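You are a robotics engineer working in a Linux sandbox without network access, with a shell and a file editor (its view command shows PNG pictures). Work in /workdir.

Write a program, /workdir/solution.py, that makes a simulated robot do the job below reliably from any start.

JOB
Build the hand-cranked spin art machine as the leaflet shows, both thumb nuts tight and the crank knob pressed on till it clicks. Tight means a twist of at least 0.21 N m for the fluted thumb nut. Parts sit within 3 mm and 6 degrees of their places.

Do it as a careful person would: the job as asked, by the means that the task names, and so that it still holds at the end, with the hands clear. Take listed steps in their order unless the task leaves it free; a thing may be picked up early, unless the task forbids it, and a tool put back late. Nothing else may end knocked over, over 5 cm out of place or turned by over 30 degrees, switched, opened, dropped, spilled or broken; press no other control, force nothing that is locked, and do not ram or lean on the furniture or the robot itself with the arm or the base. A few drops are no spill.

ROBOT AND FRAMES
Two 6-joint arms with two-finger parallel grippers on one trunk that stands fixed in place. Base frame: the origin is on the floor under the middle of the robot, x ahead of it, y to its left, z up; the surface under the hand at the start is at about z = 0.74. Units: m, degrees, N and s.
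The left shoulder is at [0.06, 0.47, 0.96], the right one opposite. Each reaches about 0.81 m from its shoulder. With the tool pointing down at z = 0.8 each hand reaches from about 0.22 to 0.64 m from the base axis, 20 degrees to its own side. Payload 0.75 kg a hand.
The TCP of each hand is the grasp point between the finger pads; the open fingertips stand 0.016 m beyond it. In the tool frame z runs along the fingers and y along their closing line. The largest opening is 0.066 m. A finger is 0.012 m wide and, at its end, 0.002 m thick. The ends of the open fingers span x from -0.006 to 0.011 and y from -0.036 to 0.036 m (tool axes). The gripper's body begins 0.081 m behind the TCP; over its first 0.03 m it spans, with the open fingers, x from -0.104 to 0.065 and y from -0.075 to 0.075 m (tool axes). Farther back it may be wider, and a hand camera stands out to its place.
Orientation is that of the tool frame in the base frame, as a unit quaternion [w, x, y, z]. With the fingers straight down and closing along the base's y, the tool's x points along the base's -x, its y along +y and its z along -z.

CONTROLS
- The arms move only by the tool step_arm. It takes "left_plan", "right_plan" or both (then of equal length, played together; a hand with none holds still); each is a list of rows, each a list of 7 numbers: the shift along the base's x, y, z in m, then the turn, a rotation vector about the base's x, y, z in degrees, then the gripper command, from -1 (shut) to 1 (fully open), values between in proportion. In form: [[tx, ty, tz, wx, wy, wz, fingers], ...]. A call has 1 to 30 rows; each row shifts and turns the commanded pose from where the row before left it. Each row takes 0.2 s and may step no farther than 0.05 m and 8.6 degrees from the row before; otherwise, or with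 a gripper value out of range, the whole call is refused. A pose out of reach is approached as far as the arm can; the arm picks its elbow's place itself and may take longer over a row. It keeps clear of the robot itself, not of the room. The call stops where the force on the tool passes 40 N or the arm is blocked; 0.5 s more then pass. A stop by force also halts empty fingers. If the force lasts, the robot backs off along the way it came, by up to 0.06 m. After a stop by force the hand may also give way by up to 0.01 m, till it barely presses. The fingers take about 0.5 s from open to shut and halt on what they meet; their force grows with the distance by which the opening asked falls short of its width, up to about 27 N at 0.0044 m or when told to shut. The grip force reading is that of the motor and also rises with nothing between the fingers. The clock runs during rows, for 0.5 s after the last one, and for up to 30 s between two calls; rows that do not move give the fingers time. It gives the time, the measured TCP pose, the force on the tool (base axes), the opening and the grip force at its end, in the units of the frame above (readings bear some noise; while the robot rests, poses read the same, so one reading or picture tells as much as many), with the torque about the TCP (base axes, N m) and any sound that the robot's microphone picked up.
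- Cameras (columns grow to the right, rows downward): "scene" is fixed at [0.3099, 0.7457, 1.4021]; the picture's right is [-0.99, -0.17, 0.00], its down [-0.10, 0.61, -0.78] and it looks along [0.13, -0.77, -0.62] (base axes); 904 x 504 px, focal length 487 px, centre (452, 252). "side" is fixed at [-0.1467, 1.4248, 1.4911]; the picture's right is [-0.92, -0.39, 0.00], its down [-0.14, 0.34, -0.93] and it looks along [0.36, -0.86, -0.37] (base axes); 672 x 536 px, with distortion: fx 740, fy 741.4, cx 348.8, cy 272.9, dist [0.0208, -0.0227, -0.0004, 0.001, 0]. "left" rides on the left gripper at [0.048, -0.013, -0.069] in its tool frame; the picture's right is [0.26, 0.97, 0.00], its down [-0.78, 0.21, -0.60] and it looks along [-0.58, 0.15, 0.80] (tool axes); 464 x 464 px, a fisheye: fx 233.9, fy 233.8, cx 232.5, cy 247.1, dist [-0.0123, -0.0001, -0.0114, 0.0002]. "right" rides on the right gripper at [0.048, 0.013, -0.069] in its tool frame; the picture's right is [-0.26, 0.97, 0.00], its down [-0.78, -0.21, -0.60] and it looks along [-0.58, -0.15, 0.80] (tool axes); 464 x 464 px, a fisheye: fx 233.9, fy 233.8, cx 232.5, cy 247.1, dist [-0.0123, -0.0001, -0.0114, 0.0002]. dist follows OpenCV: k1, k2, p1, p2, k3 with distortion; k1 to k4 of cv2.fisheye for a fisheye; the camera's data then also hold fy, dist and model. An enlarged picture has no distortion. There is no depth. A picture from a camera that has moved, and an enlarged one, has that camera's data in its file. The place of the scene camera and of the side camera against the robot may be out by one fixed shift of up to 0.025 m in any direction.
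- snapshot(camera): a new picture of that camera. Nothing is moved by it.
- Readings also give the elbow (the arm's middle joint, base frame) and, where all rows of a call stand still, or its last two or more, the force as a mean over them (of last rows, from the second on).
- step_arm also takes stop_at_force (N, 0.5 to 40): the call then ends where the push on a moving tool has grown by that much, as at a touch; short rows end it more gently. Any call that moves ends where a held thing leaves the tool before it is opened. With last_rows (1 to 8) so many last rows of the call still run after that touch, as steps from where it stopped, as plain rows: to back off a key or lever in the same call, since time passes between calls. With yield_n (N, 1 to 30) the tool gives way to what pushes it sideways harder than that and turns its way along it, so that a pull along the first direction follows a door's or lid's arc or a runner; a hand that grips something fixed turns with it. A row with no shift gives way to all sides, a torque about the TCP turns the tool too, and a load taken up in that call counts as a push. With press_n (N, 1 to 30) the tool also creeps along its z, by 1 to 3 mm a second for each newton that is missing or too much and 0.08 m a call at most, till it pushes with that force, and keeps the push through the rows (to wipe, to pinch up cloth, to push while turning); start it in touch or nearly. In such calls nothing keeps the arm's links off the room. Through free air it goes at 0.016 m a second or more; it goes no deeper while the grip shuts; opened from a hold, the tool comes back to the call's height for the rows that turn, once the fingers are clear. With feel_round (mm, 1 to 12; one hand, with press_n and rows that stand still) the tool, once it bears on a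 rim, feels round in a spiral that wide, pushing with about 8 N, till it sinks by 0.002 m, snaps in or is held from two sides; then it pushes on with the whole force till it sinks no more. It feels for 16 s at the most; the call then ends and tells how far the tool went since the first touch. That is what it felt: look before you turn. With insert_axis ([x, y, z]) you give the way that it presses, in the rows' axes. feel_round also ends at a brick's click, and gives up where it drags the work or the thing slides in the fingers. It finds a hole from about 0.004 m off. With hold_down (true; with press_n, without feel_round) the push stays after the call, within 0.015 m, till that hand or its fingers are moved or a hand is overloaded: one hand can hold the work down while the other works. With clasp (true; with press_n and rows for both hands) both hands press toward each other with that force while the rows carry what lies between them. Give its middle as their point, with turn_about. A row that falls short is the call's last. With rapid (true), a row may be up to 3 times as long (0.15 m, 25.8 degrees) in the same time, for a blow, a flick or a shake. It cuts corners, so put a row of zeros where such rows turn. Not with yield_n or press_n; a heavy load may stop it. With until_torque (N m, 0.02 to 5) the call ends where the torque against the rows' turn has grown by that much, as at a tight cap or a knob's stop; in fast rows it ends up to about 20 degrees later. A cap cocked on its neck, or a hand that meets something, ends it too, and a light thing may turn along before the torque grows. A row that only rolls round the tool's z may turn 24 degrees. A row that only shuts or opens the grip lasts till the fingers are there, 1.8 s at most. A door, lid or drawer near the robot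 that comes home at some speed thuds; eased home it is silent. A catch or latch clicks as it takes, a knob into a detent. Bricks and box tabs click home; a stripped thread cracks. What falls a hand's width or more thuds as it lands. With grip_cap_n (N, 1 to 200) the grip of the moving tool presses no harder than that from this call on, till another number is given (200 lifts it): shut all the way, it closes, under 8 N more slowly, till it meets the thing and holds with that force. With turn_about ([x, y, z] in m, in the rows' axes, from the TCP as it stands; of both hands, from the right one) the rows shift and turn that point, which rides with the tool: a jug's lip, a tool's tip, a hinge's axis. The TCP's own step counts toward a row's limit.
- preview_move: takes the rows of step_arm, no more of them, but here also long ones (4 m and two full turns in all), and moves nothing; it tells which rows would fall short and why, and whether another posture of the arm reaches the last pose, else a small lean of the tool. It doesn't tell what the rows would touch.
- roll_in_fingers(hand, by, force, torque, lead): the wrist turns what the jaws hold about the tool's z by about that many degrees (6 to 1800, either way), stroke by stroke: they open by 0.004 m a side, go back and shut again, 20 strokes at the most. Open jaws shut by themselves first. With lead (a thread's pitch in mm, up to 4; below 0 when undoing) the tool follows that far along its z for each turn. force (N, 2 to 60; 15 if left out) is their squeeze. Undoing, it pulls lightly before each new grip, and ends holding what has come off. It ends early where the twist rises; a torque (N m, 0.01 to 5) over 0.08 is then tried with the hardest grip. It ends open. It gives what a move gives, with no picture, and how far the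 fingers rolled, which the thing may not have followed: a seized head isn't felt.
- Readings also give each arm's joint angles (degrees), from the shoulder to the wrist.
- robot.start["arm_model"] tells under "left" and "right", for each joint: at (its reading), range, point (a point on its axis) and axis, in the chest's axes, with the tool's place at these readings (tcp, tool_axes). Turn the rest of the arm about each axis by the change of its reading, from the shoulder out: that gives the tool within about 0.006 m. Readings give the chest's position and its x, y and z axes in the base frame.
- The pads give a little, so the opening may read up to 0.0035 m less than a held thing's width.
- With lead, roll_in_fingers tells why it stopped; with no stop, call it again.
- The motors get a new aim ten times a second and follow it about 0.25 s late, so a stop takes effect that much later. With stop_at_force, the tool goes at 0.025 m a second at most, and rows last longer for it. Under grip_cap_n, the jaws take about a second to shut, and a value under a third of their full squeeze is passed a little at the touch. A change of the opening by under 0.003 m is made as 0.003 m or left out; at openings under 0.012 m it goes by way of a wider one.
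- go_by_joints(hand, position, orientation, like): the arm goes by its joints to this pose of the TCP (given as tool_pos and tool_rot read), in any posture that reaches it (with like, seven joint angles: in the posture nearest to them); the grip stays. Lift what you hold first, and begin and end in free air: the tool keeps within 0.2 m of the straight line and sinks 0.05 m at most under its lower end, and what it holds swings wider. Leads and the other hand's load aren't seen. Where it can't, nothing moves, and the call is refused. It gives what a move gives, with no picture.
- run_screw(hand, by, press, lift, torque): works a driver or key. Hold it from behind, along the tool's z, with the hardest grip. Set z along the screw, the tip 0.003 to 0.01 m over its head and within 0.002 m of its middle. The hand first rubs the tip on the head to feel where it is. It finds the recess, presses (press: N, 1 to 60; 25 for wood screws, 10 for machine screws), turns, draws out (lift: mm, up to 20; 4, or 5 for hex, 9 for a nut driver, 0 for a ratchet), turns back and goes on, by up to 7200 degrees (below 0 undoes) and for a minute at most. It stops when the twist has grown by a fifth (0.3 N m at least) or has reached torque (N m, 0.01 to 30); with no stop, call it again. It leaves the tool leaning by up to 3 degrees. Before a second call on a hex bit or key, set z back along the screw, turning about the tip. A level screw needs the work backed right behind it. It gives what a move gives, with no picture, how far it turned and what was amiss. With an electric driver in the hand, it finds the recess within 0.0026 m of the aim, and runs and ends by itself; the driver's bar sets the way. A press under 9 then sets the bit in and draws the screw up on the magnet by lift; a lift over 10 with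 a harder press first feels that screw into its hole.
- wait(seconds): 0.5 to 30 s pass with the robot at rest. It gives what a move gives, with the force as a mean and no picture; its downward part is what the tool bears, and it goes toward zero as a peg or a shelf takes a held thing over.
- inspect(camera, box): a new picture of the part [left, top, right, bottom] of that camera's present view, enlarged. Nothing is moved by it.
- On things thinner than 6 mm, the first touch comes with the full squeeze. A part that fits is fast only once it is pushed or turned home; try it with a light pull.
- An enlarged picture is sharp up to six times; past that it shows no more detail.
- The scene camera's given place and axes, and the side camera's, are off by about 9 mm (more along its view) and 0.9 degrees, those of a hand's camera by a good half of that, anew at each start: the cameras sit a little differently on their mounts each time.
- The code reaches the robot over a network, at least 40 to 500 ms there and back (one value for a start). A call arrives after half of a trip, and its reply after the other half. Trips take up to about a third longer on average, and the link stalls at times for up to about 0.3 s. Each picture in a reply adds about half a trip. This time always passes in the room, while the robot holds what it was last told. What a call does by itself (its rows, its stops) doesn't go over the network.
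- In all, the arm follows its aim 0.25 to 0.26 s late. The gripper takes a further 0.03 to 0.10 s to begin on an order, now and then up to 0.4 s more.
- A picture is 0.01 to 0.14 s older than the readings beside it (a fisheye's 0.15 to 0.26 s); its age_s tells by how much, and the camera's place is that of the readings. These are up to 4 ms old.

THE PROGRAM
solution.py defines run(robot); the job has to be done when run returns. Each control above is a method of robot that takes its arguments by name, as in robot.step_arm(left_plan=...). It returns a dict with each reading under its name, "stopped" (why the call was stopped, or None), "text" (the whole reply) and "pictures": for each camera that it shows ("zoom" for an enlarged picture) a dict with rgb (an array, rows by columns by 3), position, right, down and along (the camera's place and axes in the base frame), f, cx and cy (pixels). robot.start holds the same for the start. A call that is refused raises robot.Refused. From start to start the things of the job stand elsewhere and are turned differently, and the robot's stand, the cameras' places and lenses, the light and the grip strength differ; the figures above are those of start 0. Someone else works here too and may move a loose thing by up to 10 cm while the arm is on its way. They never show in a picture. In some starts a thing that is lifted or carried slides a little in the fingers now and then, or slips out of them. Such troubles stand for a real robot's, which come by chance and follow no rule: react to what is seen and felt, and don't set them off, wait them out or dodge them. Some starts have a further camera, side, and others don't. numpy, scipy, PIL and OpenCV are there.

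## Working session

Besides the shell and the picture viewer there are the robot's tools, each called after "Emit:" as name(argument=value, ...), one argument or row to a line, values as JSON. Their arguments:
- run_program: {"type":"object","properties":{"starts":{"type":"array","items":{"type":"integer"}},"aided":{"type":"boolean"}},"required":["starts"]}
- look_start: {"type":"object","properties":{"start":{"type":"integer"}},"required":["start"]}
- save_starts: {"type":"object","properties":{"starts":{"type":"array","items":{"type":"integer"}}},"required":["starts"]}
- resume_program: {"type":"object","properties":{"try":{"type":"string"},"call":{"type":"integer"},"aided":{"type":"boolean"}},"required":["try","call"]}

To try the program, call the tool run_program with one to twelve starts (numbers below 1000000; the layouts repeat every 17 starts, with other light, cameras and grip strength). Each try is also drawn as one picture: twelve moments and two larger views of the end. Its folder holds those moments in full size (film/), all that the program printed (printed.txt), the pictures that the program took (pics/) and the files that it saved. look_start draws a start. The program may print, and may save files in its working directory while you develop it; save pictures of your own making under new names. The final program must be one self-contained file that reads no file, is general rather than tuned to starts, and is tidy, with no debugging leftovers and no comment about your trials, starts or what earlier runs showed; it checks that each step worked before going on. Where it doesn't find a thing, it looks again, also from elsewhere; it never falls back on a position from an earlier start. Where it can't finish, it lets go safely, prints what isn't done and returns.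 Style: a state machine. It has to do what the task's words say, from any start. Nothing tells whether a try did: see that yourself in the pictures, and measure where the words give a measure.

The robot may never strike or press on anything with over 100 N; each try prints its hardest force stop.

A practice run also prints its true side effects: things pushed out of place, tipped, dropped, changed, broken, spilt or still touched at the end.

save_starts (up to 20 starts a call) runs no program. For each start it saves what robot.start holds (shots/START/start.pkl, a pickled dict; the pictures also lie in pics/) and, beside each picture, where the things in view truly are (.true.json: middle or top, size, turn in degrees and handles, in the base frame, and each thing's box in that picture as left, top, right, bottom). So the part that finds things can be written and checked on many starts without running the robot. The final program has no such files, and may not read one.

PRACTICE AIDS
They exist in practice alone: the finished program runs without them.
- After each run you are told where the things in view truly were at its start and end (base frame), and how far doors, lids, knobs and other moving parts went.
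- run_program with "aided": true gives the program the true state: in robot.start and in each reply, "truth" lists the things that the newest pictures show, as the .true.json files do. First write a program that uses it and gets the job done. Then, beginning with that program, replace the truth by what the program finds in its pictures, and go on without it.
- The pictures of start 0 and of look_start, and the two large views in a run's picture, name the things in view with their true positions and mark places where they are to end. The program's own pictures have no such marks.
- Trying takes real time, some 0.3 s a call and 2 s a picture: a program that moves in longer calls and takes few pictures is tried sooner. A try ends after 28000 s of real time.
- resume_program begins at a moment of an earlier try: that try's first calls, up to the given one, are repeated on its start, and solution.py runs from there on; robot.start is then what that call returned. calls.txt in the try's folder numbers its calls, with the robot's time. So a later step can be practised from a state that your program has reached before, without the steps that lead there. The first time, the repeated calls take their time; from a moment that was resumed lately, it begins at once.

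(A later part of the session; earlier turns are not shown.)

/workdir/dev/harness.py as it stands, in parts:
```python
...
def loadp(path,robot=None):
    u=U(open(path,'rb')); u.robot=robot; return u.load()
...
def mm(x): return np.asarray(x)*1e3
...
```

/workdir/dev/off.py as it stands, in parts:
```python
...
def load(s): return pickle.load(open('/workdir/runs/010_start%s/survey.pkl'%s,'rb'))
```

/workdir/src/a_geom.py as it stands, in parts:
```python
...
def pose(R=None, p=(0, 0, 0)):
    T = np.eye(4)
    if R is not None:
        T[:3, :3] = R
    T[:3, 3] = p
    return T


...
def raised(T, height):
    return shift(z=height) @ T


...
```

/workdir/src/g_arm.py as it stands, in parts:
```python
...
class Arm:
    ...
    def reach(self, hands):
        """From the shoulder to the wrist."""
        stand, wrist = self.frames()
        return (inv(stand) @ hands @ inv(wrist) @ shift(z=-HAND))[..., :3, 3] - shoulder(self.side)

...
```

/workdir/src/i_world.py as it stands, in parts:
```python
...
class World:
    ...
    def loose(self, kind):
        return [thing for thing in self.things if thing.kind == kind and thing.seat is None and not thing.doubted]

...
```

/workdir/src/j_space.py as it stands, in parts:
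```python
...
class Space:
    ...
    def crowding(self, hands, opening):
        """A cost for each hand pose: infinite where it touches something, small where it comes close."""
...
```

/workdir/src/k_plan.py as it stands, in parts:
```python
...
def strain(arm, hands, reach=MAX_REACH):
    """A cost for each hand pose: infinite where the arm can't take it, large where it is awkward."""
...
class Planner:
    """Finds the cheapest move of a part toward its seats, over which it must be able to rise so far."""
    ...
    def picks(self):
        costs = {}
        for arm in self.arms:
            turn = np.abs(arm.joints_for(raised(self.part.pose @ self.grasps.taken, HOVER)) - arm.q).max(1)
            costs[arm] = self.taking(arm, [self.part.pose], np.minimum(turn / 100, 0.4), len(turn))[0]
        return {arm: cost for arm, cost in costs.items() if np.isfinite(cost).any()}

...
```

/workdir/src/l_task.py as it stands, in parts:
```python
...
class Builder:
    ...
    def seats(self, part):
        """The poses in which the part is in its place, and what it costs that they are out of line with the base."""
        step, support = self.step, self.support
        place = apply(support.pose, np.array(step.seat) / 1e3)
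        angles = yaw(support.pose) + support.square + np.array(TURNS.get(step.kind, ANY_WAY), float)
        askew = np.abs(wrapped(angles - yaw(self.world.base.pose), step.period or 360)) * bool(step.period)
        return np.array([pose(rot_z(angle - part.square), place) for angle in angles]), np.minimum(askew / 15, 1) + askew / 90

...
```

```bash
cd /workdir; cat src/j_space.py src/k_plan.py; cat dev/lg.py dev/fv.py
```

```text
from i_world import *


# ---------------------------------------------------------------- room for the hand

CELL, MAP_LOW, MAP_SIZE = 0.002, np.array([-0.1, -1.0]), np.array([600, 1000])
MARGINS = ((0.002, 0.0), (0.004, 0.001), (0.01, 0.005), (0.024, 0.022))
LEAST, FINE, FAIR, WIDE = range(4)
MAX_REACH, FULL_REACH = 0.595, 0.601


def skin(corners, spacing):
    """Points spread over the surface of a convex body."""
    hull = Hull(corners)
    low, high = hull.corners.min(0), hull.corners.max(0)
    points = np.mgrid[tuple(slice(a, b, complex(0, np.ceil((b - a) / spacing) + 1)) for a, b in zip(low, high))].reshape(3, -1).T
    points = points[np.abs(hull.faces(points).max(1)) < 0.55 * spacing]
    for _ in range(3):
        points = points - hull.faces(points).max(1)[:, None] * hull.normal(points)
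    return np.vstack([points, hull.corners])


def prism(outline, half_width):
    return [(x, y, z) for x, z in outline for y in (-half_width, half_width)]


BODY_POINTS = np.vstack([
    skin(prism([(-27, -67), (-27, -100), (30, -100), (30, -67)], 76), 0.01),
    skin(prism([(-103, -93), (-62, -111), (-76, -143), (-118, -124)], 24), 0.012),
    skin(prism([(-27, -105), (-65, -112), (-76, -143), (-27, -135)], 14), 0.014),
    skin(prism([(27, -62), (52, -58), (68, -72), (55, -92), (27, -92)], 26), 0.01),
    skin(prism([(-30, -100), (32, -100), (32, -225), (-30, -225)], 40), 0.025)])
TIP_POINTS = skin(FINGERS[1].solids[0].body.corners * 1e3, 0.0035)
KNUCKLE_POINTS = np.vstack([skin(solid.body.corners * 1e3, 0.01) for solid in FINGERS[1].solids[1:]])


def hand_points(opening):
    """Points on the hand, and which of them belong to the fingers' tips."""
    tips, knuckles = (np.vstack([(points + (0, opening / 2, 0)) * (1, side, 1) for side in (-1, 1)])
                      for points in (TIP_POINTS, KNUCKLE_POINTS))
    points = np.vstack([tips, knuckles, BODY_POINTS])
    return points, np.arange(len(points)) < len(tips)


def footprint(thing):
    """The cells of the map that lie under a thing, and its height over them."""
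    low, high = (np.clip(np.rint((corner[:2] - MAP_LOW) / CELL).astype(int) + more, 0, MAP_SIZE)
                 for corner, more in ((thing.points.min(0), -2), (thing.points.max(0), 3)))
    cells = np.s_[low[0]:high[0], low[1]:high[1]]
    ground = np.c_[np.mgrid[cells].reshape(2, -1).T * CELL + MAP_LOW, np.full(np.prod(high - low), TABLE_Z)]
    eye = thing.middle + 200 * UP
    rays = (ground - eye) / np.linalg.norm(ground - eye, axis=1, keepdims=True)
    return cells, (eye[2] + rays[:, 2] * cast([thing], eye, rays)[0]).reshape(high - low)


class Space:
    """The height of all that is in the way, with each of the margins."""

    def __init__(self, world, *without):
        height = np.full(MAP_SIZE, TABLE_Z - 0.0005, np.float32)
        for thing in world.things:
            if thing not in without:
                cells, top = footprint(thing)
                height[cells] = np.maximum(height[cells], top)
        if world.base:
            x, y = ((world.base.pose[:2, 3] + (TABLE_HIGH[0], TABLE_LOW[1] - 0.02) - MAP_LOW) / CELL).astype(int)
            height[x:], height[:, :max(y, 0)] = 2.0, 2.0
        self.heights = np.array([cv2.dilate(height, disc(int(np.ceil(wide / CELL)))) + high for wide, high in MARGINS])

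    def intrusion(self, poses, points, margin):
        """For each pose and point: how far it lies under the height with that margin."""
        at = np.float32(poses[:, :3, :3]) @ np.float32(points.T) + np.float32(poses[:, :3, 3:])
        x, y = (np.clip(((at[:, k] - np.float32(MAP_LOW[k])) / np.float32(CELL) + 0.5).astype(np.int32), 0, MAP_SIZE[k] - 1)
                for k in (0, 1))
        return self.heights[margin, x, y] - at[:, 2]

    def crowding(self, hands, opening):
        """A cost for each hand pose: infinite where it touches something, small where it comes close."""
        points, tips = hand_points(opening)
        cost = np.full(len(hands), np.inf)
        for part in np.array_split(np.arange(len(hands)), len(hands) // 200 + 1):
            part = part[self.intrusion(hands[part], points, FINE - tips).max(1) < 0]
            tight, close = (self.intrusion(hands[part], points, margin - tips) for margin in (FAIR, WIDE))
            cost[part] = np.clip(close[:, ~tips].max(1) / 0.02, 0, 1) + 0.5 * np.clip(close[:, tips].max(1) / 0.01 - 0.5, 0, 1) \
                + 2 * np.clip(tight.max(1) / 0.005, 0, 1) + np.minimum((tight > 0).sum(1) / 4, 2)
        return cost

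    def route(self, arm, goal):
        """Hand poses from here to the goal that rise over all in between."""
        start, end = arm.q, arm.joints_for(goal)
        count = int(np.abs(end - start).max() / 2) + 2
        hands = np.array([arm.hand_at(q) for q in np.linspace(start, end, count)])
        points = hand_points(arm.opening)[0]
        if arm.held:
            points = np.vstack([points, apply(inv(arm.grasp), arm.held.shape.points)])
        lift = np.clip(self.intrusion(hands, points, WIDE).max(1), 0, 0.3)
        way = np.r_[0, np.cumsum([np.linalg.norm(difference(b, a) * (1, 1, 0, 0.1, 0.1, 0.1)) for a, b in zip(hands, hands[1:])])]
        level = hands[:, 2, 3] + lift
        lift = (level - 0.5 * np.maximum(np.abs(way[:, None] - way) - 0.02, 0)).max(1) - hands[:, 2, 3]
        over = [raised(hand, height) for hand, height in zip(hands, lift)]
        return [within_reach(arm, hand) for hand in straight(hands[0], over[0])[:-1] + over + straight(over[-1], goal)[1:]]


def within_reach(arm, hand):
    """The pose, drawn level toward the shoulder as far as the arm's length demands."""
    out = arm.reach(hand)
    excess = np.linalg.norm(out[:2]) - np.sqrt(max(FULL_REACH ** 2 - out[2] ** 2, 0.01))
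    return shift(*-unit(out[:2]) * max(excess, 0)) @ hand
from j_space import *


# ---------------------------------------------------------------- choosing grasps and places

ROLL_AXIS = -Arm.FINGER_FRAME[0, 3]
ANY_WAY, LENGTHWISE = range(0, 360, 15), (0, 180)
LEANS = (0, 4, 8, 14, 20, 24, 28, 31, 35, 40, 45, 55, 65, 75, 90, 105, 120)
HOVER, TIGHT = 0.05, 6.0
# Where a part may be held (mm): x and the height of the finger tips, its width there, the headings, a cost.
HOLDS = {"bush": [(0, 1.5, 19.9, ANY_WAY, 0)],
         "pillar": [(0, 22, 18, ANY_WAY, 0)],
         "crank gear": [(0, 13, 21.7, ANY_WAY, 0)],
         "double gear": [(0, 19.5, 21.8, ANY_WAY, 0)],
         "spindle gear": [(0, 19.5, 21.9, ANY_WAY, 0)],
         "bridge": [(-3, 1.5, 45.2, LENGTHWISE, 0), (SPINDLE_X, 9.8, 28, ANY_WAY, 1.0)],
         "nut": [(0, 5, 30, ANY_WAY, 0)],
         "teal bottle": [(0, 65, 18.8, ANY_WAY, 0)],
         "pink bottle": [(0, 65, 18.8, ANY_WAY, 0)],
         "bowl": [(0, 7.7, 36.4, ANY_WAY, 0)],
         "cradle": [(0, 9, 57.4, LENGTHWISE, 0)],
         "canvas": [(0, 4, 49.6, LENGTHWISE, 0)],
         "ring": [(76.85, 5, 19.7, ANY_WAY, 0)],
         "crank arm": [(0, 3, 27.7, (-30, -15, 0, 15, 30, 150, 165, 180, 195, 210), 0), (CRANK_THROW, 12, 7.9, ANY_WAY, 2.0)],
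         "knob": [(0, 6, 21.6, ANY_WAY, 0)]}
Grasps = collections.namedtuple("Grasps", "taken held width cost")


def opening_for(width):
    return np.minimum(width + 0.014, OPEN)


def some(grasps, chosen):
    return Grasps(*(column[chosen] for column in grasps))


@functools.lru_cache(None)
def grasps_of(kind):
    """Hand poses in a part's frame. A flat-sided part can be taken aslant, and then lines up with the pads."""
    found = []
    for x, height, width, headings, cost in HOLDS[kind]:
        points, tips = hand_points(opening_for(width / 1e3))
        for lean in sorted({*LEANS, *(-lean for lean in LEANS)}):
            slant = np.radians(abs(lean))
            pad = PAD * (0, 1, 1) + (ROLL_AXIS, 0, 0) if kind == "nut" else PAD
            up = height / 1e3 + 0.004 * np.cos(slant) + 0.005 * np.sin(slant)
            for k, heading in enumerate(headings):
                middle = rot_z(heading) @ (0, x / 1e3, up) if kind == "ring" else np.array([x / 1e3, 0, up])
                grasp = pose(tool_rotation(heading, lean), middle) @ shift(*-pad)
                if k == 0 or kind in OBLONG:
                    free = SHAPES[kind].distance(apply(grasp, points[~tips])).min() > 0.003
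                price = cost + min(abs(lean) / 60, 1) ** 2 + min(abs(lean) / 38, 1.3) ** 4 * (kind != "knob")
                if kind == "bridge":
                    price += abs(x * np.sin(np.radians(heading))) / 30
                for cant in (0, -4, 4, -8, 8)[:free * (5 if kind in ("cradle", "canvas") else 1)]:
                    taken = pose(rot([np.radians(cant), 0, 0]), middle + abs(cant) * 2e-4 * UP) @ shift(*-middle) @ grasp
                    found.append((taken, grasp, width / 1e3, price + abs(cant) / 4))
    return Grasps(*(np.array(column) for column in zip(*found)))


def strain(arm, hands, reach=MAX_REACH):
    """A cost for each hand pose: infinite where the arm can't take it, large where it is awkward."""
    q, out = arm.joints_for(hands), arm.reach(hands)
    length = np.linalg.norm(out, axis=1)
    possible = ((q > JOINT_LOW) & (q < JOINT_HIGH)).all(1) & (length < reach) \
        & (np.linalg.norm(out[:, :2], axis=1) > 0.14) & (hands[:, 2, 2] < -0.4)
    cost = 1 + hands[:, 2, 2] + 0.3 * np.clip((length - 0.565) / 0.03, 0, 2) ** 3 + 0.1 * (q[:, 5] / 120) ** 2 \
        + 0.3 * (q[:, 3] / 60) ** 2
    return np.where(possible, cost, np.inf)


def rate(space, arm, places, grasps, widths, rise, reach=MAX_REACH):
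    """The cost of each grasp at each place of the part, where the hand must also be able to rise."""
    hands = (np.array(places)[:, None] @ grasps).reshape(-1, 4, 4)
    widths = np.tile(widths, len(places))
    cost = strain(arm, hands, reach) + strain(arm, raised(hands, rise), FULL_REACH)
    for width in np.unique(widths):
        rows = np.flatnonzero(np.isfinite(cost) & (widths == width))
        _, first, same = np.unique(np.rint(hands[rows, :3].reshape(-1, 12) * 2e3), axis=0, return_index=True, return_inverse=True)
        if len(rows):
            cost[rows] += space.crowding(hands[rows[first]], opening_for(width))[same.ravel()]
    return cost.reshape(len(places), len(grasps))


# One arm takes a part with one grasp and brings it to one of its seats, or else to a spot on the table.
Move = collections.namedtuple("Move", "cost arm part grasp seat spot")
NO_MOVE = Move(np.inf, *[None] * 5)


def cheapest_move(moves):
    return min([NO_MOVE, *moves], key=lambda move: move.cost)


class Planner:
    """Finds the cheapest move of a part toward its seats, over which it must be able to rise so far."""

    DETOUR = 2.0

    def __init__(self, world, part, seats=(), seat_costs=0.0, rise=HOVER, ignored=None):
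        self.world, self.part, self.grasps = world, part, grasps_of(part.kind)
        self.space, self.arms = Space(world, part, ignored), list(world.arms.values())
        unfit = np.where((part.kind == "nut") & (self.grasps.held[:, 2, 2] > -0.999), np.inf, 0)
        self.puts = {arm: 1.5 * rate(self.space, arm, seats, self.grasps.held, self.grasps.width, rise) + unfit
                     + np.reshape(seat_costs, (-1, 1)) for arm in self.arms if len(seats)}

    def taking(self, arm, places, extra, count):
        """For places where the part rests alike: the cost of each grasp on top of its extra, for so many cheap ones."""
        _, across, along = (places[0] @ self.grasps.held)[:, 2, :3].T
        price = np.where((np.abs(across) < 0.3) & (along < -0.4), self.grasps.cost + extra, np.inf)
        chosen, cost = cheapest(price + 2 * along, count), np.full((len(places), len(price)), np.inf)
        grasps = some(self.grasps, chosen)
        cost[:, chosen] = rate(self.space, arm, places, grasps.taken, grasps.width, HOVER, FULL_REACH) + price[chosen]
        return cost

    def picks(self):
        costs = {}
        for arm in self.arms:
            turn = np.abs(arm.joints_for(raised(self.part.pose @ self.grasps.taken, HOVER)) - arm.q).max(1)
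            costs[arm] = self.taking(arm, [self.part.pose], np.minimum(turn / 100, 0.4), len(turn))[0]
        return {arm: cost for arm, cost in costs.items() if np.isfinite(cost).any()}

    @property
    def trouble(self):
        """The cost of the easiest grasp."""
        return min([np.inf, *(cost.min() for cost in self.picks.values())])

    def direct(self):
        for arm, cost in self.picks.items():
            total = cost + self.puts[arm]
            seat, g = np.unravel_index(np.argmin(total), total.shape)
            yield Move(total[seat, g], arm, self.part, some(self.grasps, g), seat, None)

    def best(self):
        moves = list(self.direct())
        if self.picks and cheapest_move(moves).cost > min(puts.min() for puts in self.puts.values()) + self.DETOUR + 0.5:
            for spots in self.spots():
                onward = np.min([self.taking(arm, spots, self.puts[arm].min(0), 150).min(1) for arm in self.arms], 0)
                moves += self.detours(spots, onward)
        return cheapest_move(moves)

    def aside(self, point, distance):
        """The cheapest move that takes the part well away from a point, to where it is easily had."""
        moves = []
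        for spots in self.spots(point, distance):
            moves += self.detours(spots, np.min([self.taking(arm, spots, 0, 50).min(1) for arm in self.arms], 0))
        return cheapest_move(moves)

    def detours(self, spots, onward):
        """For each arm the best move to one of the spots, with the cost of the way onward from there."""
        for arm, cost in self.picks.items() if np.isfinite(onward).any() else ():
            far = np.linalg.norm(spots[:, :2, 3] - shoulder(arm.side)[:2], axis=1)
            near, grasps = cheapest(onward + 5 * np.maximum(far - 0.5, 0), 80), some(self.grasps, cheapest(cost))
            total = cost[cheapest(cost)] + rate(self.space, arm, spots[near], grasps.held, grasps.width, HOVER) + onward[near, None]
            spot, g = np.unravel_index(np.argmin(total), total.shape)
            yield Move(total[spot, g] + self.DETOUR, arm, self.part, some(grasps, g), None, spots[near][spot])

    def spots(self, shunned=UP, distance=0.0):
        """Poses of the part on the table, clear of all else and near to both arms: upright, then lying as it does."""
        part, base = self.part, self.world.base.pose[:2, 3]
        grid = np.mgrid[-0.17:0.26:0.03, -0.45:0.46:0.03].reshape(2, -1).T + base
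        grid = grid[np.linalg.norm(grid - shunned[:2], axis=1) > distance]
        outline = part.shape.points[::len(part.shape.points) // 150 + 1]
        lying = pose(part.pose[:3, :3], (0, 0, -(part.shape.points @ part.pose[2, :3]).min()))
        for rest, count in ((np.eye(4), 400 if part.kind in OBLONG else 50), (lying, 1000))[:2 if tilt(lying) > 20 else 1]:
            spots = np.array([pose(rot_z(angle), (*place, TABLE_Z)) @ rest for place in grid
                              for angle in (ANY_WAY if count > 50 else (0,))])
            shadows = shift(z=TABLE_Z + 0.023) @ np.diag([1, 1, 0, 1]) @ spots
            nearest = (spots[:, 0, :3] @ outline.T).min(1) + spots[:, 0, 3]
            spots = spots[(self.space.intrusion(shadows, outline, WIDE).max(1) < 0) & (nearest > max(base[0] - 0.2, 0.22))]
            far = np.max([np.linalg.norm(spots[:, :2, 3] - shoulder(side)[:2], axis=1) for side in SIDES], 0)
            if len(spots):
                yield spots[np.argsort(far + np.random.default_rng(len(spots)).uniform(0, 0.15, len(spots)))[:count]]


def cheapest(costs, count=100):
    return np.isfinite(costs) & (costs <= np.sort(costs)[:count][-1])


def plan(world, parts, seats, seat_costs, rise):
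    """The best next move toward seating one of the parts. That may be to take a neighbour out of the way."""
    best = cheapest_move(Planner(world, part, seats, seat_costs, rise).best() for part in parts)
    for part in parts if best.cost > TIGHT else ():
        for other in world.certain:
            gap = np.linalg.norm(other.middle - part.middle) - other.shape.radius - part.shape.radius
            if other is not part and other.kind in KIT and other.seat is None and gap < 0.08:
                cost = Planner(world, part, seats, seat_costs, rise, other).best().cost
                if cost + Planner.DETOUR < best.cost:
                    aside = Planner(world, other).aside(part.middle, 0.15 + other.shape.radius)
                    best = cheapest_move([best, aside._replace(cost=aside.cost + cost)])
    return best


def clearing(world):
    """A move that takes a loose part out of a corner which the bowl and the bottles are about to make."""
    later = copy.copy(world)
    later.things = world.things + [Thing(kind, world.base.pose @ shift(*np.array(at) / 1e3)) for kind, at in (
        ("teal bottle", (-STUD_X, HOLDER_Y, PLATE_TOP)), ("pink bottle", (-STUD_X, -HOLDER_Y, PLATE_TOP)),
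        ("bowl", (SPINDLE_X, 0, BRIDGE_TOP)), ("ring", (SPINDLE_X, 0, BRIDGE_TOP + RING_FOOT)))]
    tower = later.things[-1].middle
    for kind in ("knob", "crank arm", "canvas", "cradle"):
        for part in world.loose(kind):
            if np.linalg.norm((part.middle - tower)[:2]) < 0.25:
                now = Planner(world, part)
                if Planner(later, part).trouble > max(now.trouble + 1, 2.5):
                    yield now.aside(tower, 0.25)


def towing(world, bridge):
    """For a bridge out of reach: an arm, a pose with the shut fingers in the crank's hole, and how far to pull."""
    space = Space(world, bridge)
    outline = bridge.shape.points * (1, 1, 0) + 0.007 * UP
    pulls = np.arange(0.01, 0.15, 0.01)
    free = space.intrusion(np.array([bridge.pose @ shift(x=pull) for pull in pulls]), outline[outline[:, 0] > 0.17], FAIR).max(1) < 0
    pull = pulls[np.logical_and.accumulate(free)].max(initial=0.03)
    hooks = np.array([pose(tool_rotation(heading, lean), (CRANK_X / 1e3, 0, 0.0025 + lean * 6e-5)) @ shift(-PAD[0], 0, -TIP)
                      for heading in ANY_WAY for lean in range(-32, 33, 4)])
    offers = [(rate(space, arm, [bridge.pose, bridge.pose @ shift(x=pull)], hooks, np.full(len(hooks), -0.014), HOVER).sum(0), arm)
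              for arm in world.arms.values()]
    costs, arm = min(offers, key=lambda offer: offer[0].min())
    return (arm, hooks[np.argmin(costs)], pull) if np.isfinite(costs.min()) else None


def pressing(world, knob):
    """An arm and a pose in the knob's frame in which its shut finger tips stand on the knob."""
    space = Space(world, knob)
    touches = np.array([pose(tool_rotation(heading, lean), (0, 0, KNOB_TOP / 1e3 + 0.005 * np.sin(np.radians(abs(lean)))))
                        @ shift(-PAD[0], 0, -TIP) for heading in ANY_WAY for lean in range(-32, 33, 4)])
    offers = [(rate(space, arm, [knob.pose], touches, np.full(len(touches), -0.014), HOVER)[0] + 20 * (1 + touches[:, 2, 2]), arm)
              for arm in world.arms.values()]
    costs, arm = min(offers, key=lambda offer: offer[0].min())
    if np.isinf(costs.min()):
        raise Setback("the knob can't be reached")
    return arm, touches[np.argmin(costs)]


def viewpoint(space, arm, point, distance, heading, lean=0):
    """The free hand pose nearest to this heading and lean from which the camera looks at the point."""
    ways = np.mgrid[-90:91:15, 0:51:5].reshape(2, -1).T
    behind = unit([-0.08, 0, 1]) * distance + arm.mount[:3, 3]
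    hands = np.array([pose(tool_rotation(heading + turn, slant), point) @ shift(*-behind) for turn, slant in ways])
    cost = np.isinf(strain(arm, hands) + space.crowding(hands, OPEN)) * 1e9 + (ways[:, 0] / 2) ** 2 + (ways[:, 1] - lean) ** 2
    return hands[np.argmin(cost)] if cost.min() < 1e9 else None
"""lg.py RUNGLOB [-v from to]: compact view of logs"""
import sys,glob,re,os
a=sys.argv[1:]
for f in sorted(glob.glob('/workdir/runs/%s*/log.txt'%a[0])):
    L=open(f).read().split('\n')
    if len(a)>1:
        lo,hi=int(a[1]),int(a[2])
        for l in L:
            m=re.match(r'(\d+) ',l)
            if l and (not m or lo<=int(m[1])<=hi) and (len(a)<4 or re.search(a[3],l)): print(re.sub(r' +',' ',re.sub(r'^(\d+) \d+s',r'\1',l)).replace('[ ','[').replace('-0. ','0 ').replace(' 0. ',' 0 ')[:int(os.environ.get('W',200))])
        continue
    out=[]; last=None
    for l in L:
        m=re.match(r'(\d+) (\d+)s (.*)',l)
        if not m:
            if l.strip(): out.append('\n   '+l[:200])
            continue
        n,t,x=int(m[1]),int(m[2]),m[3].strip()
        if x.startswith('CHOOSE'):
            d=int(x.split()[1])
            if d!=last: out.append('|%d@%d'%(d,n)); last=d
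        elif x.startswith(('SETBACK','REFUSED','CRASH','END')): out.append('\n   %d(%ds) %s\n  '%(n,t,x[:110]))
        elif x.startswith('!') and 'roll_in' not in x: out.append('\n   %d %s\n  '%(n,x[:130]))
        elif x.startswith(('SEARCH','TOW','SET_DOWN')): out.append(x.split()[0].lower())
        elif x.startswith('feed') and x.count('(')>9: out.append('feed%d@%d'%(x.count('('),n))
        elif x.startswith('hold False'): out.append('nohold@%d'%n)
    print(f.split('/')[-2],re.sub(r'\n\s*\n','\n',' '.join(out)).rstrip())
"""fv.py RUN n[:tag][:view index] ... -> dev/m.png"""
from harness import *
from viz import overlay,sheet
import glob
def pic(run,n,meta,white):
    r='/workdir/runs/'+run
    calls=[int(l.split()[0]) for l in open(r+'/calls.txt') if 'snapshot' in l or 'inspect' in l]
    fs=sorted(glob.glob(r+'/pics/*.png'),key=lambda f:int(os.path.basename(f).split('_')[0]))
    return View(dict(meta,rgb=cv2.imread(fs[calls.index(n)-len(calls)])[...,::-1]),white)
def mk(l): return [Thing(k,p,REG[s]) for k,p,s in l]
if __name__=='__main__':
    run=sys.argv[1]; F=pickle.load(open('/workdir/runs/%s/fits.pkl'%run.split(',')[0],'rb')); ims=[]; sc=float(os.environ.get('S',1))
    for a in sys.argv[2:]:
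        n,tag,vi=(a.split(':')+['',''])[:3]
        fs=[f for f in F if f['n']==int(n) and f['tag'].startswith(tag)]; f=fs[-1]; subs=mk(f['sub']); th=subs+mk(f['things'])
        if not tag: subs=[t for t in th if t.kind in KIT or t.kind in('base','finger')]
        for k,v in enumerate(f['views']):
            if vi=='' or int(vi)==k:
                V=pic(run,*v); im=overlay(V,f['camera'],subs,th,scale=sc*464/V.rgb.shape[0],gamma=.6,spacing=6); ims.append(cv2.putText(im,a,(4,16),0,.55,(255,0,0),1))
    sheet(ims,int(os.environ.get('C',3)))
```

```bash
cd /workdir; python3 dev/lg.py 025_start9 | cut -c1-200 | tail -12; W=170 python3 dev/lg.py 025_start0 526 548; ls runs/025_start0; ls runs/025_start0/ck | tail -30 | tr '\n' ' '
```

```text
025_start9 |0@70 |1@103 |2@147 |3@187 |4@224 |5@258 
   298(338s) SETBACK the spindle gear does not go home
   317(358s) SETBACK the spindle gear does not go home
   feed13@339 
   347(390s) SETBACK the spindle gear does not go home
   |6@376 |7@410 |8@441 |9@496 
   565 ! step_arm | stopped in row 22 (right hand): the torque grew by the amount asked; the commanded pose is now the measured one [([0.
   584(680s) SETBACK the nut is not in its seat
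   584(680s) END done 9 real 1223 cpu 49 rss 162
526 ! step_arm | stopped in row 18 (right hand): the torque grew by the amount asked; the commanded pose is now the measured one [([0.4883, -0.2547, 0.8262], [-3.2, -1.0,
528 roll 1 -> -26.5 twist 0.03 open 27.8 [-0.9 -1.9 1. ]
529 roll 1 -> -26.5 twist 0.11 open 27.8 [-0.9 -1.9 1. ]
530 roll 1 -> -26.4 twist 0.29 open 27.8 [-0.8 -1.9 1.1]
531 roll 1 -> -25.4 twist 0.35 open 27.8 [-0.9 -1.8 1. ]
532 roll 1 -> -24.2 twist 0.38 open 27.8 [-0.9 -1.8 1. ]
533 roll 1 -> -23.2 twist 0.40 open 27.8 [-0.9 -1.8 1. ]
534 roll 1 -> -22.1 twist 0.46 open 27.8 [-0.9 -1.8 1. ]
537 CHECK 9 nut
540 obs r d [-0.2 0.2 0.2 0.1 0 0 ] base:90 bridge:86
540 alone nut 76 [-0.2 -0.1 -0.2 0.3 -0.6 -4.1]
540 CHOOSE 10 nut
540 SETBACK the nut can't be taken
540 RECOVER 10 nut
543 CHOOSE 10 nut
543 SEARCH 10 nut
546 obs r d [-0.1 0 0.1 0 0 0 ] base:67
546 obs r d [-0.3 -0.2 0.2 0 0 -0.1] cradle:91 teal bottle:96 canvas:100 ~knob:0 pink bottle:80
548 obs r d [0 0 -0.3 0 0 0 ] nut:83
548 found [('nut', 83, (335, -259))] missing []
548 CHOOSE 10 nut
548 SETBACK the nut can't be taken
548 RECOVER 10 nut
calls.txt
ck
film
film.png
fits.pkl
log.txt
pics
printed.txt
solution.py
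texts.txt
314.pkl 317.pkl 321.pkl 333.pkl 343.pkl 345.pkl 348.pkl 353.pkl 366.pkl 382.pkl 384.pkl 387.pkl 409.pkl 413.pkl 426.pkl 451.pkl 453.pkl 456.pkl 460.pkl 472.pkl 484.pkl 537.pkl 540.pkl 543.pkl 548.pkl 551.pkl 555.pkl 558.pkl 570.pkl 99.pkl 
```

```bash
cd /workdir; cat > dev/q1.py <<'E'
from harness import *
B,name=loadp('/workdir/runs/025_start0/ck/548.pkl')
W=B.world
for t in W.things: print(t.kind,mm(t.pose[:3,3]),t.seat is not None,t.doubted, '%.0f'%yaw(t.pose))
p=W.loose('nut')[0]
P=Planner(W,p,*B.seats(p),0.025)
print({a.side:c.min() for a,c in P.picks.items()}, {a.side:c.min() for a,c in P.puts.items()})
for a in W.arms.values():
    g=P.grasps; up=g.held[:,2,2]<-0.999
    hands=(B.seats(p)[0][:,None]@g.held[up]).reshape(-1,4,4)
    print(a.side,np.linalg.norm(a.reach(hands),axis=1).min(),np.linalg.norm(a.reach(raised(hands,.025)),axis=1).min(), np.isfinite(strain(a,hands)).sum(), P.space.crowding(hands,0.044).min())
E
cd dev; python3 q1.py
```

```text
deck [0. 0. 0.] False False 0
base [499.3 -88.8 740.3] False False -94
cradle [ 454.5 -344.4  739.7] False False -180
leaflet [738.7 -35.6 740. ] False False -92
stand [738.7 -35.6 740. ] False False -92
teal bottle [ 574.  -446.   739.9] False False -0
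canvas [ 473.6 -444.   740. ] False False 13
bowl [398.3 230.7 740. ] False False 0
knob [346.5  26.4 751. ] False False 162
crank arm [574.5 158.2 739.8] False False 173
ring [627.3 336.3 739.9] False False -0
pink bottle [ 373.2 -206.2  739.9] False False 0
bush [ 493.6 -173.8  757.3] True False -4
bush [ 498.1 -100.6  757.3] True False 11
bush [502.6 -33.1 757.3] True False -19
crank gear [ 494.  -173.3  765.3] True False 5
double gear [ 498.3 -100.7  765.3] True False 71
spindle gear [502.5 -33.  765.3] True False 35
pillar [ 489.2 -246.8  756.3] True False -49
pillar [509.   68.8 756.3] True False -19
bridge [499.5 -89.  797.6] True False -94
nut [ 489.5 -246.6  805.3] True False 7
nut [ 335.4 -258.6  740.1] False False 13
{'right': np.float64(0.20356001660546622)} {'left': np.float64(inf), 'right': np.float64(inf)}
left 0.6065126050553644 0.6097159255474418 0 0.0
right 0.706945026397569 0.7097602392966017 0 0.0
```

View /workdir/runs/025_start0/film.png

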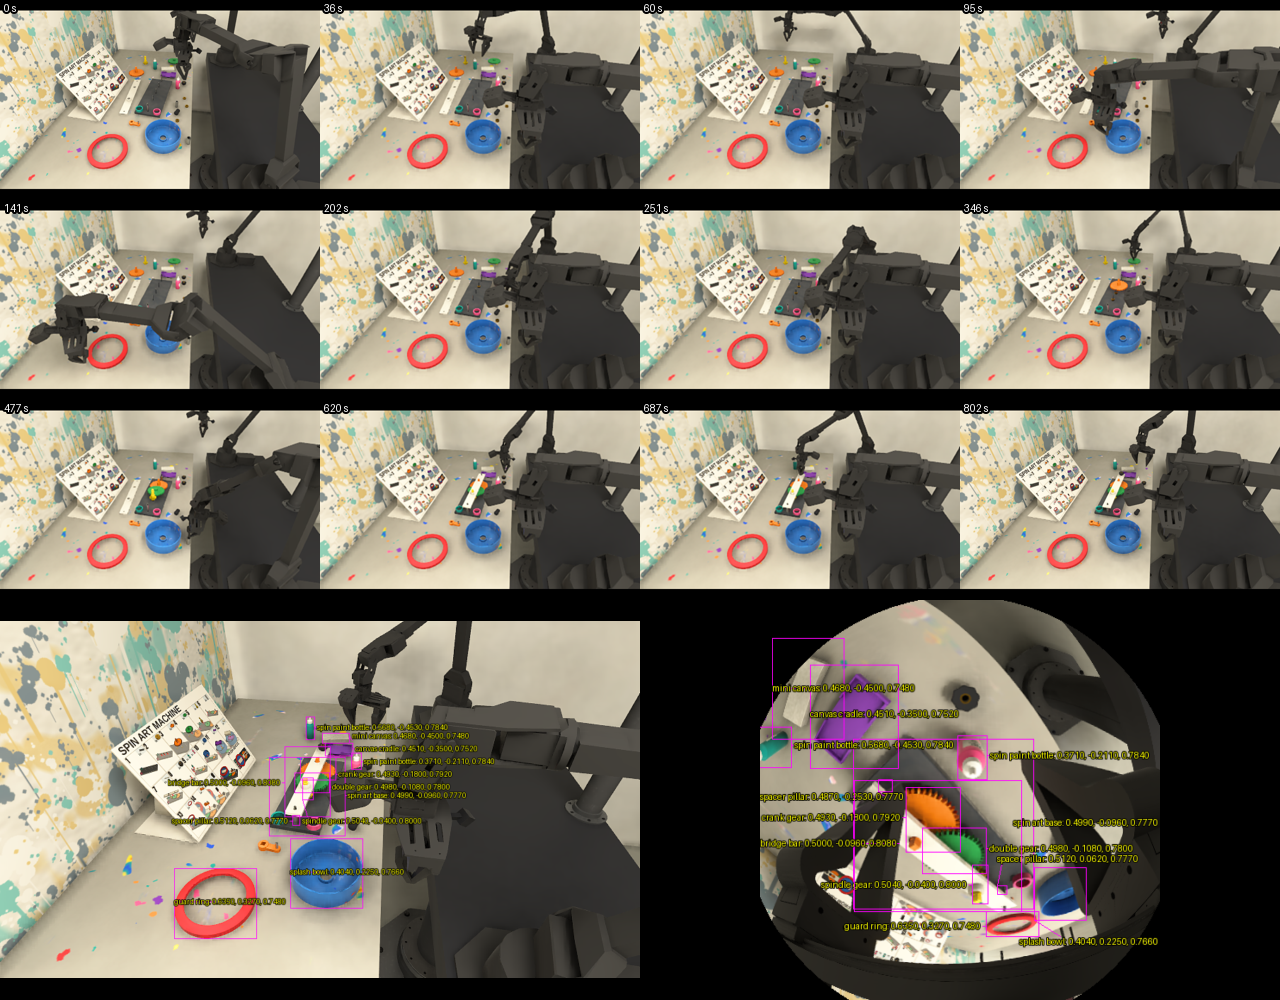

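```bash
cd /workdir; ls shots | tr '\n' ' '; cat src/b_kin.py | head -40; cat > dev/q2.py <<'E'
import json,glob,numpy as np
for s in range(17):
    for f in glob.glob('/workdir/shots/%d/pics/*.true.json'%s):
        T=json.load(open(f)); T=T if isinstance(T,list) else T.get('things',T)
        b=[t for t in T if 'base' in t['name']]
        if b: print(s,{k:v for k,v in b[0].items() if k not in('box','name','size')}); break
E
python3 dev/q2.py | cut -c1-200
```

```text
0 1 10 11 12 13 14 15 16 2 3 4 5 6 7 8 9 from a_geom import *


# ---------------------------------------------------------------- arm kinematics

SIDES = {"left": 1.0, "right": -1.0}
ELBOW_OFFSET, UPPER_ARM, FOREARM, HAND = 0.05955, 0.3, 0.3, 0.1998
JOINT_LOW = np.array([-165.0, -95, 10, -110, 22, -165])
JOINT_HIGH = np.array([165.0, 68.5, 170, 110, 120, 165])


def shoulder(side):
    return np.array([0.06, 0.47 * SIDES[side], 0.96])


def forward(side, q):
    """Tool pose, joint points and joint axes for six joint angles in degrees."""
    s = SIDES[side]
    offsets = (shoulder(side), (0, 0, 0), (ELBOW_OFFSET, 0, UPPER_ARM), (0, 0, 0), (0, 0, FOREARM), (0, 0, 0))
    local = np.array([(0, 0, -s), (0, 1, 0), (0, 1, 0), (0, 0, -s), (0, 1, 0), (0, 0, -s)], float)
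    T, points, axes = np.eye(4), [], []
    for offset, axis, angle in zip(offsets, local, np.radians(q)):
        T = T @ pose(rot(axis * angle), offset)
        points.append(T[:3, 3])
        axes.append(T[:3, :3] @ axis)
    return T @ shift(z=HAND), np.array(points), np.array(axes)


def jacobian(side, q):
    """Tool shift (m) and turn (rad) per degree of each joint."""
    T, points, axes = forward(side, q)
    return np.radians(np.vstack([np.cross(axes, T[:3, 3] - points).T, axes.T]))


def inverse(side, T):
    """Joint angles for one tool pose or a stack of them; a pose out of reach gives a straight elbow."""
    s = SIDES[side]
    R = T[..., :3, :3]
    d = T[..., :3, 3] - HAND * R[..., 2] - shoulder(side)
    yaw, out, high = np.arctan2(d[..., 1], d[..., 0]), np.hypot(d[..., 0], d[..., 1]), d[..., 2]
0 {'centre': [0.499, -0.095, 0.777], 'yaw': -95.0, 'tilt': 0, 'foot_top_z': [0.74, 0.815]}
1 {'centre': [0.418, 0.028, 0.777], 'yaw': -92.0, 'tilt': 0, 'foot_top_z': [0.74, 0.815]}
2 {'centre': [0.384, -0.05, 0.777], 'yaw': -90.0, 'tilt': 0, 'foot_top_z': [0.74, 0.815]}
3 {'centre': [0.478, -0.022, 0.777], 'yaw': -92.0, 'tilt': 0, 'foot_top_z': [0.74, 0.815]}
4 {'centre': [0.449, -0.062, 0.777], 'yaw': -91.0, 'tilt': 0, 'foot_top_z': [0.74, 0.815]}
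5 {'centre': [0.474, -0.011, 0.777], 'yaw': -88.0, 'tilt': 0, 'foot_top_z': [0.74, 0.815]}
6 {'centre': [0.484, 0.0, 0.777], 'yaw': -90.0, 'tilt': 0, 'foot_top_z': [0.74, 0.815]}
7 {'centre': [0.363, 0.087, 0.777], 'yaw': -87.0, 'tilt': 0, 'foot_top_z': [0.74, 0.815]}
8 {'centre': [0.395, -0.106, 0.777], 'yaw': -90.0, 'tilt': 0, 'foot_top_z': [0.74, 0.815]}
9 {'centre': [0.391, -0.069, 0.777], 'yaw': -89.0, 'tilt': 0, 'foot_top_z': [0.74, 0.815]}
10 {'centre': [0.395, -0.054, 0.777], 'yaw': -91.0, 'tilt': 0, 'foot_top_z': [0.74, 0.815]}
11 {'centre': [0.384, 0.05, 0.777], 'yaw': -90.0, 'tilt': 0, 'foot_top_z': [0.74, 0.815]}
12 {'centre': [0.384, 0.0, 0.777], 'yaw': -90.0, 'tilt': 0, 'foot_top_z': [0.74, 0.815]}
13 {'centre': [0.434, 0.0, 0.777], 'yaw': -90.0, 'tilt': 0, 'foot_top_z': [0.74, 0.815]}
14 {'centre': [0.434, -0.112, 0.777], 'yaw': -92.0, 'tilt': 0, 'foot_top_z': [0.74, 0.815]}
15 {'centre': [0.42, -0.013, 0.777], 'yaw': -88.0, 'tilt': 0, 'foot_top_z': [0.74, 0.815]}
16 {'centre': [0.484, 0.05, 0.777], 'yaw': -90.0, 'tilt': 0, 'foot_top_z': [0.74, 0.815]}
```

```bash
cd /workdir; W=260 python3 dev/lg.py 025_start10 865 905; echo; W=260 python3 dev/lg.py 025_start10 1005 1042
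```

```text
868 hold True 91 moved(tool) [-1.3 0.2 0.2 -0.2 0 0 ] open 36.1
868 CARRY 13 bowl
869 INSERT 13 bowl
872 hold True 88 moved(tool) [0. 0 0 0 -0.1 0 ] open 36.1
872 obs l d [0. 0 0. 0 0. 0.] ~base:0 ~bridge:68
875 home 8.3 in 3 [7.6 0.2 -0.1 0.9 -1.4 1.4]
884 feed to 6.0 False (7.5 0.1|13.0)(5.4 0.8|12.6)(5.2 0.9|12.7)(5.4 0.8|12.9)(6.7 -2.7|18.0)(7.0 1.8|14.4)(3.0 -0.9|12.6)(6.3 -0.5|12.9)(4.7 1.6|12.5) [0.3 -1.1 1.1] F [14.6 -20. -3.1]
884 SETBACK the bowl does not go on
884 RECOVER 13 bowl
885 CARRY 13 bowl
886 INSERT 13 bowl
889 hold True 86 moved(tool) [0. 0 0 0.1 0.2 0 ] open 36.1
889 obs l d [0. 0 0. 0 0. 0.] ~base:0 ~bridge:59
890 sink to 16.0 [5.3 1. 16.7 0.4 -1.1 1. ]
893 home 2.0 in 3 [1.7 0.7 1.1 0.2 -0.2 0.3]
899 feed to 6.0 True (1.2 0.1|15.3)(1.3 -0.2|14.8)(-0.4 -0.8|13.7)(-0.7 0.9|9.5)(-0.3 0.9|7.3)(-0.3 0.5|5.9) [-0.4 -0.1 0.1] F [9.5 -12.9 -1.5]
900 sink to 2.0 [-0.3 0.8 0.3 0.2 0.1 0.1]
900 feed to 1.0 True [0.2 0.1 0.1] F [-11.3 16.2 0.5]
900 RELEASE 13 bowl
902 CHECK 13 bowl
905 obs l d [0.1 0 0 0 0 0 ] base:77 ~bridge:72
905 alone bowl 90 [-0.4 0.5 0.3 0.1 0.2 0.2]
905 CHOOSE 14 cradle
905 SCOUT 14 cradle

1008 hold True 86 moved(tool) [-1.8 -0.1 -2.8 0.6 0.4 -1. ] open 18.9
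1008 CARRY 16 ring
1009 INSERT 16 ring
1012 hold True 82 moved(tool) [-0.2 0.1 0 0 -0.2 -0.1] open 18.9
1012 obs l d [0. 0 0. 0 0 0.] base:76 ~bridge:100 bowl:91
1013 sink to 16.4 [48.1 23.6 37.6 -0.8 -1.9 5.1]
1014 sink to 12.4 [48.4 21.3 30.4 -1.3 -1.5 4.9]
1017 home 53.2 in 3 [46. 23.8 18.4 -0.8 -1.4 4.9]
1026 feed to 2.4 False (46.1 23.8|30.9)(46.1 23.9|31.1)(46.1 24.0|31.2)(46.1 24.0|31.3)(46.0 24.0|31.3)(46.0 24.0|31.4)(46.1 24.0|31.5)(45.6 24.0|31.6)(45.7 23.9|31.8) [-0.8 -1.5 4.9] F [18.2 -4. -1.3]
1026 SETBACK the ring does not go on
1026 RECOVER 16 ring
1027 CARRY 16 ring
1028 INSERT 16 ring
1031 hold True 87 moved(tool) [-0.4 0 -0.1 0.2 0 -0.2] open 18.9
1031 obs l d [0.1 -0.1 0 0 0 0 ] base:90 bridge:75 bowl:96
1032 ! step_arm left hand out of reach, approached as far as the arm can: row 2 (row 2: the arm would meet the other arm; short by 0.032 m and 3.0 degrees) | | stops so far: 1, the hardest at 40 N | stopped in row 3 (left hand): the force on the tool passed it
1032 SETBACK stopped in row 3 (left hand): the force on the tool passed its limit at 40 N (the readings are from after the stop) (hand on the other arm); the commanded pose is now the measured one
1032 RECOVER 16 ring
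1033 CARRY 16 ring
1034 INSERT 16 ring
1037 hold True 84 moved(tool) [-0.1 0 -0.1 0 0 0 ] open 18.9
1037 obs l d [0. 0 -0.1 0 0 0. ] base:97 bridge:74 bowl:96
1038 sink to 16.4 [62. 3.1 90.2 -4.1 -5.7 -2.4]
1039 sink to 12.4 [62.4 2.7 91. -4.2 -5.8 -2.5]
1042 ! step_arm | stops so far: 2, the hardest at 40 N | stopped in row 2 (left hand): the force on the tool passed its limit at 40 N (the readings are from after the stop) (hand on the other arm); the commanded pose is now the measured one [([0.5087, 0.0559, 
1042 SETBACK stopped in row 2 (left hand): the force on the tool passed its limit at 40 N (the readings are from after the stop) (hand on the other arm); the commanded pose is now the measured one
1042 END done 16 real 2172 cpu 82 rss 172
```

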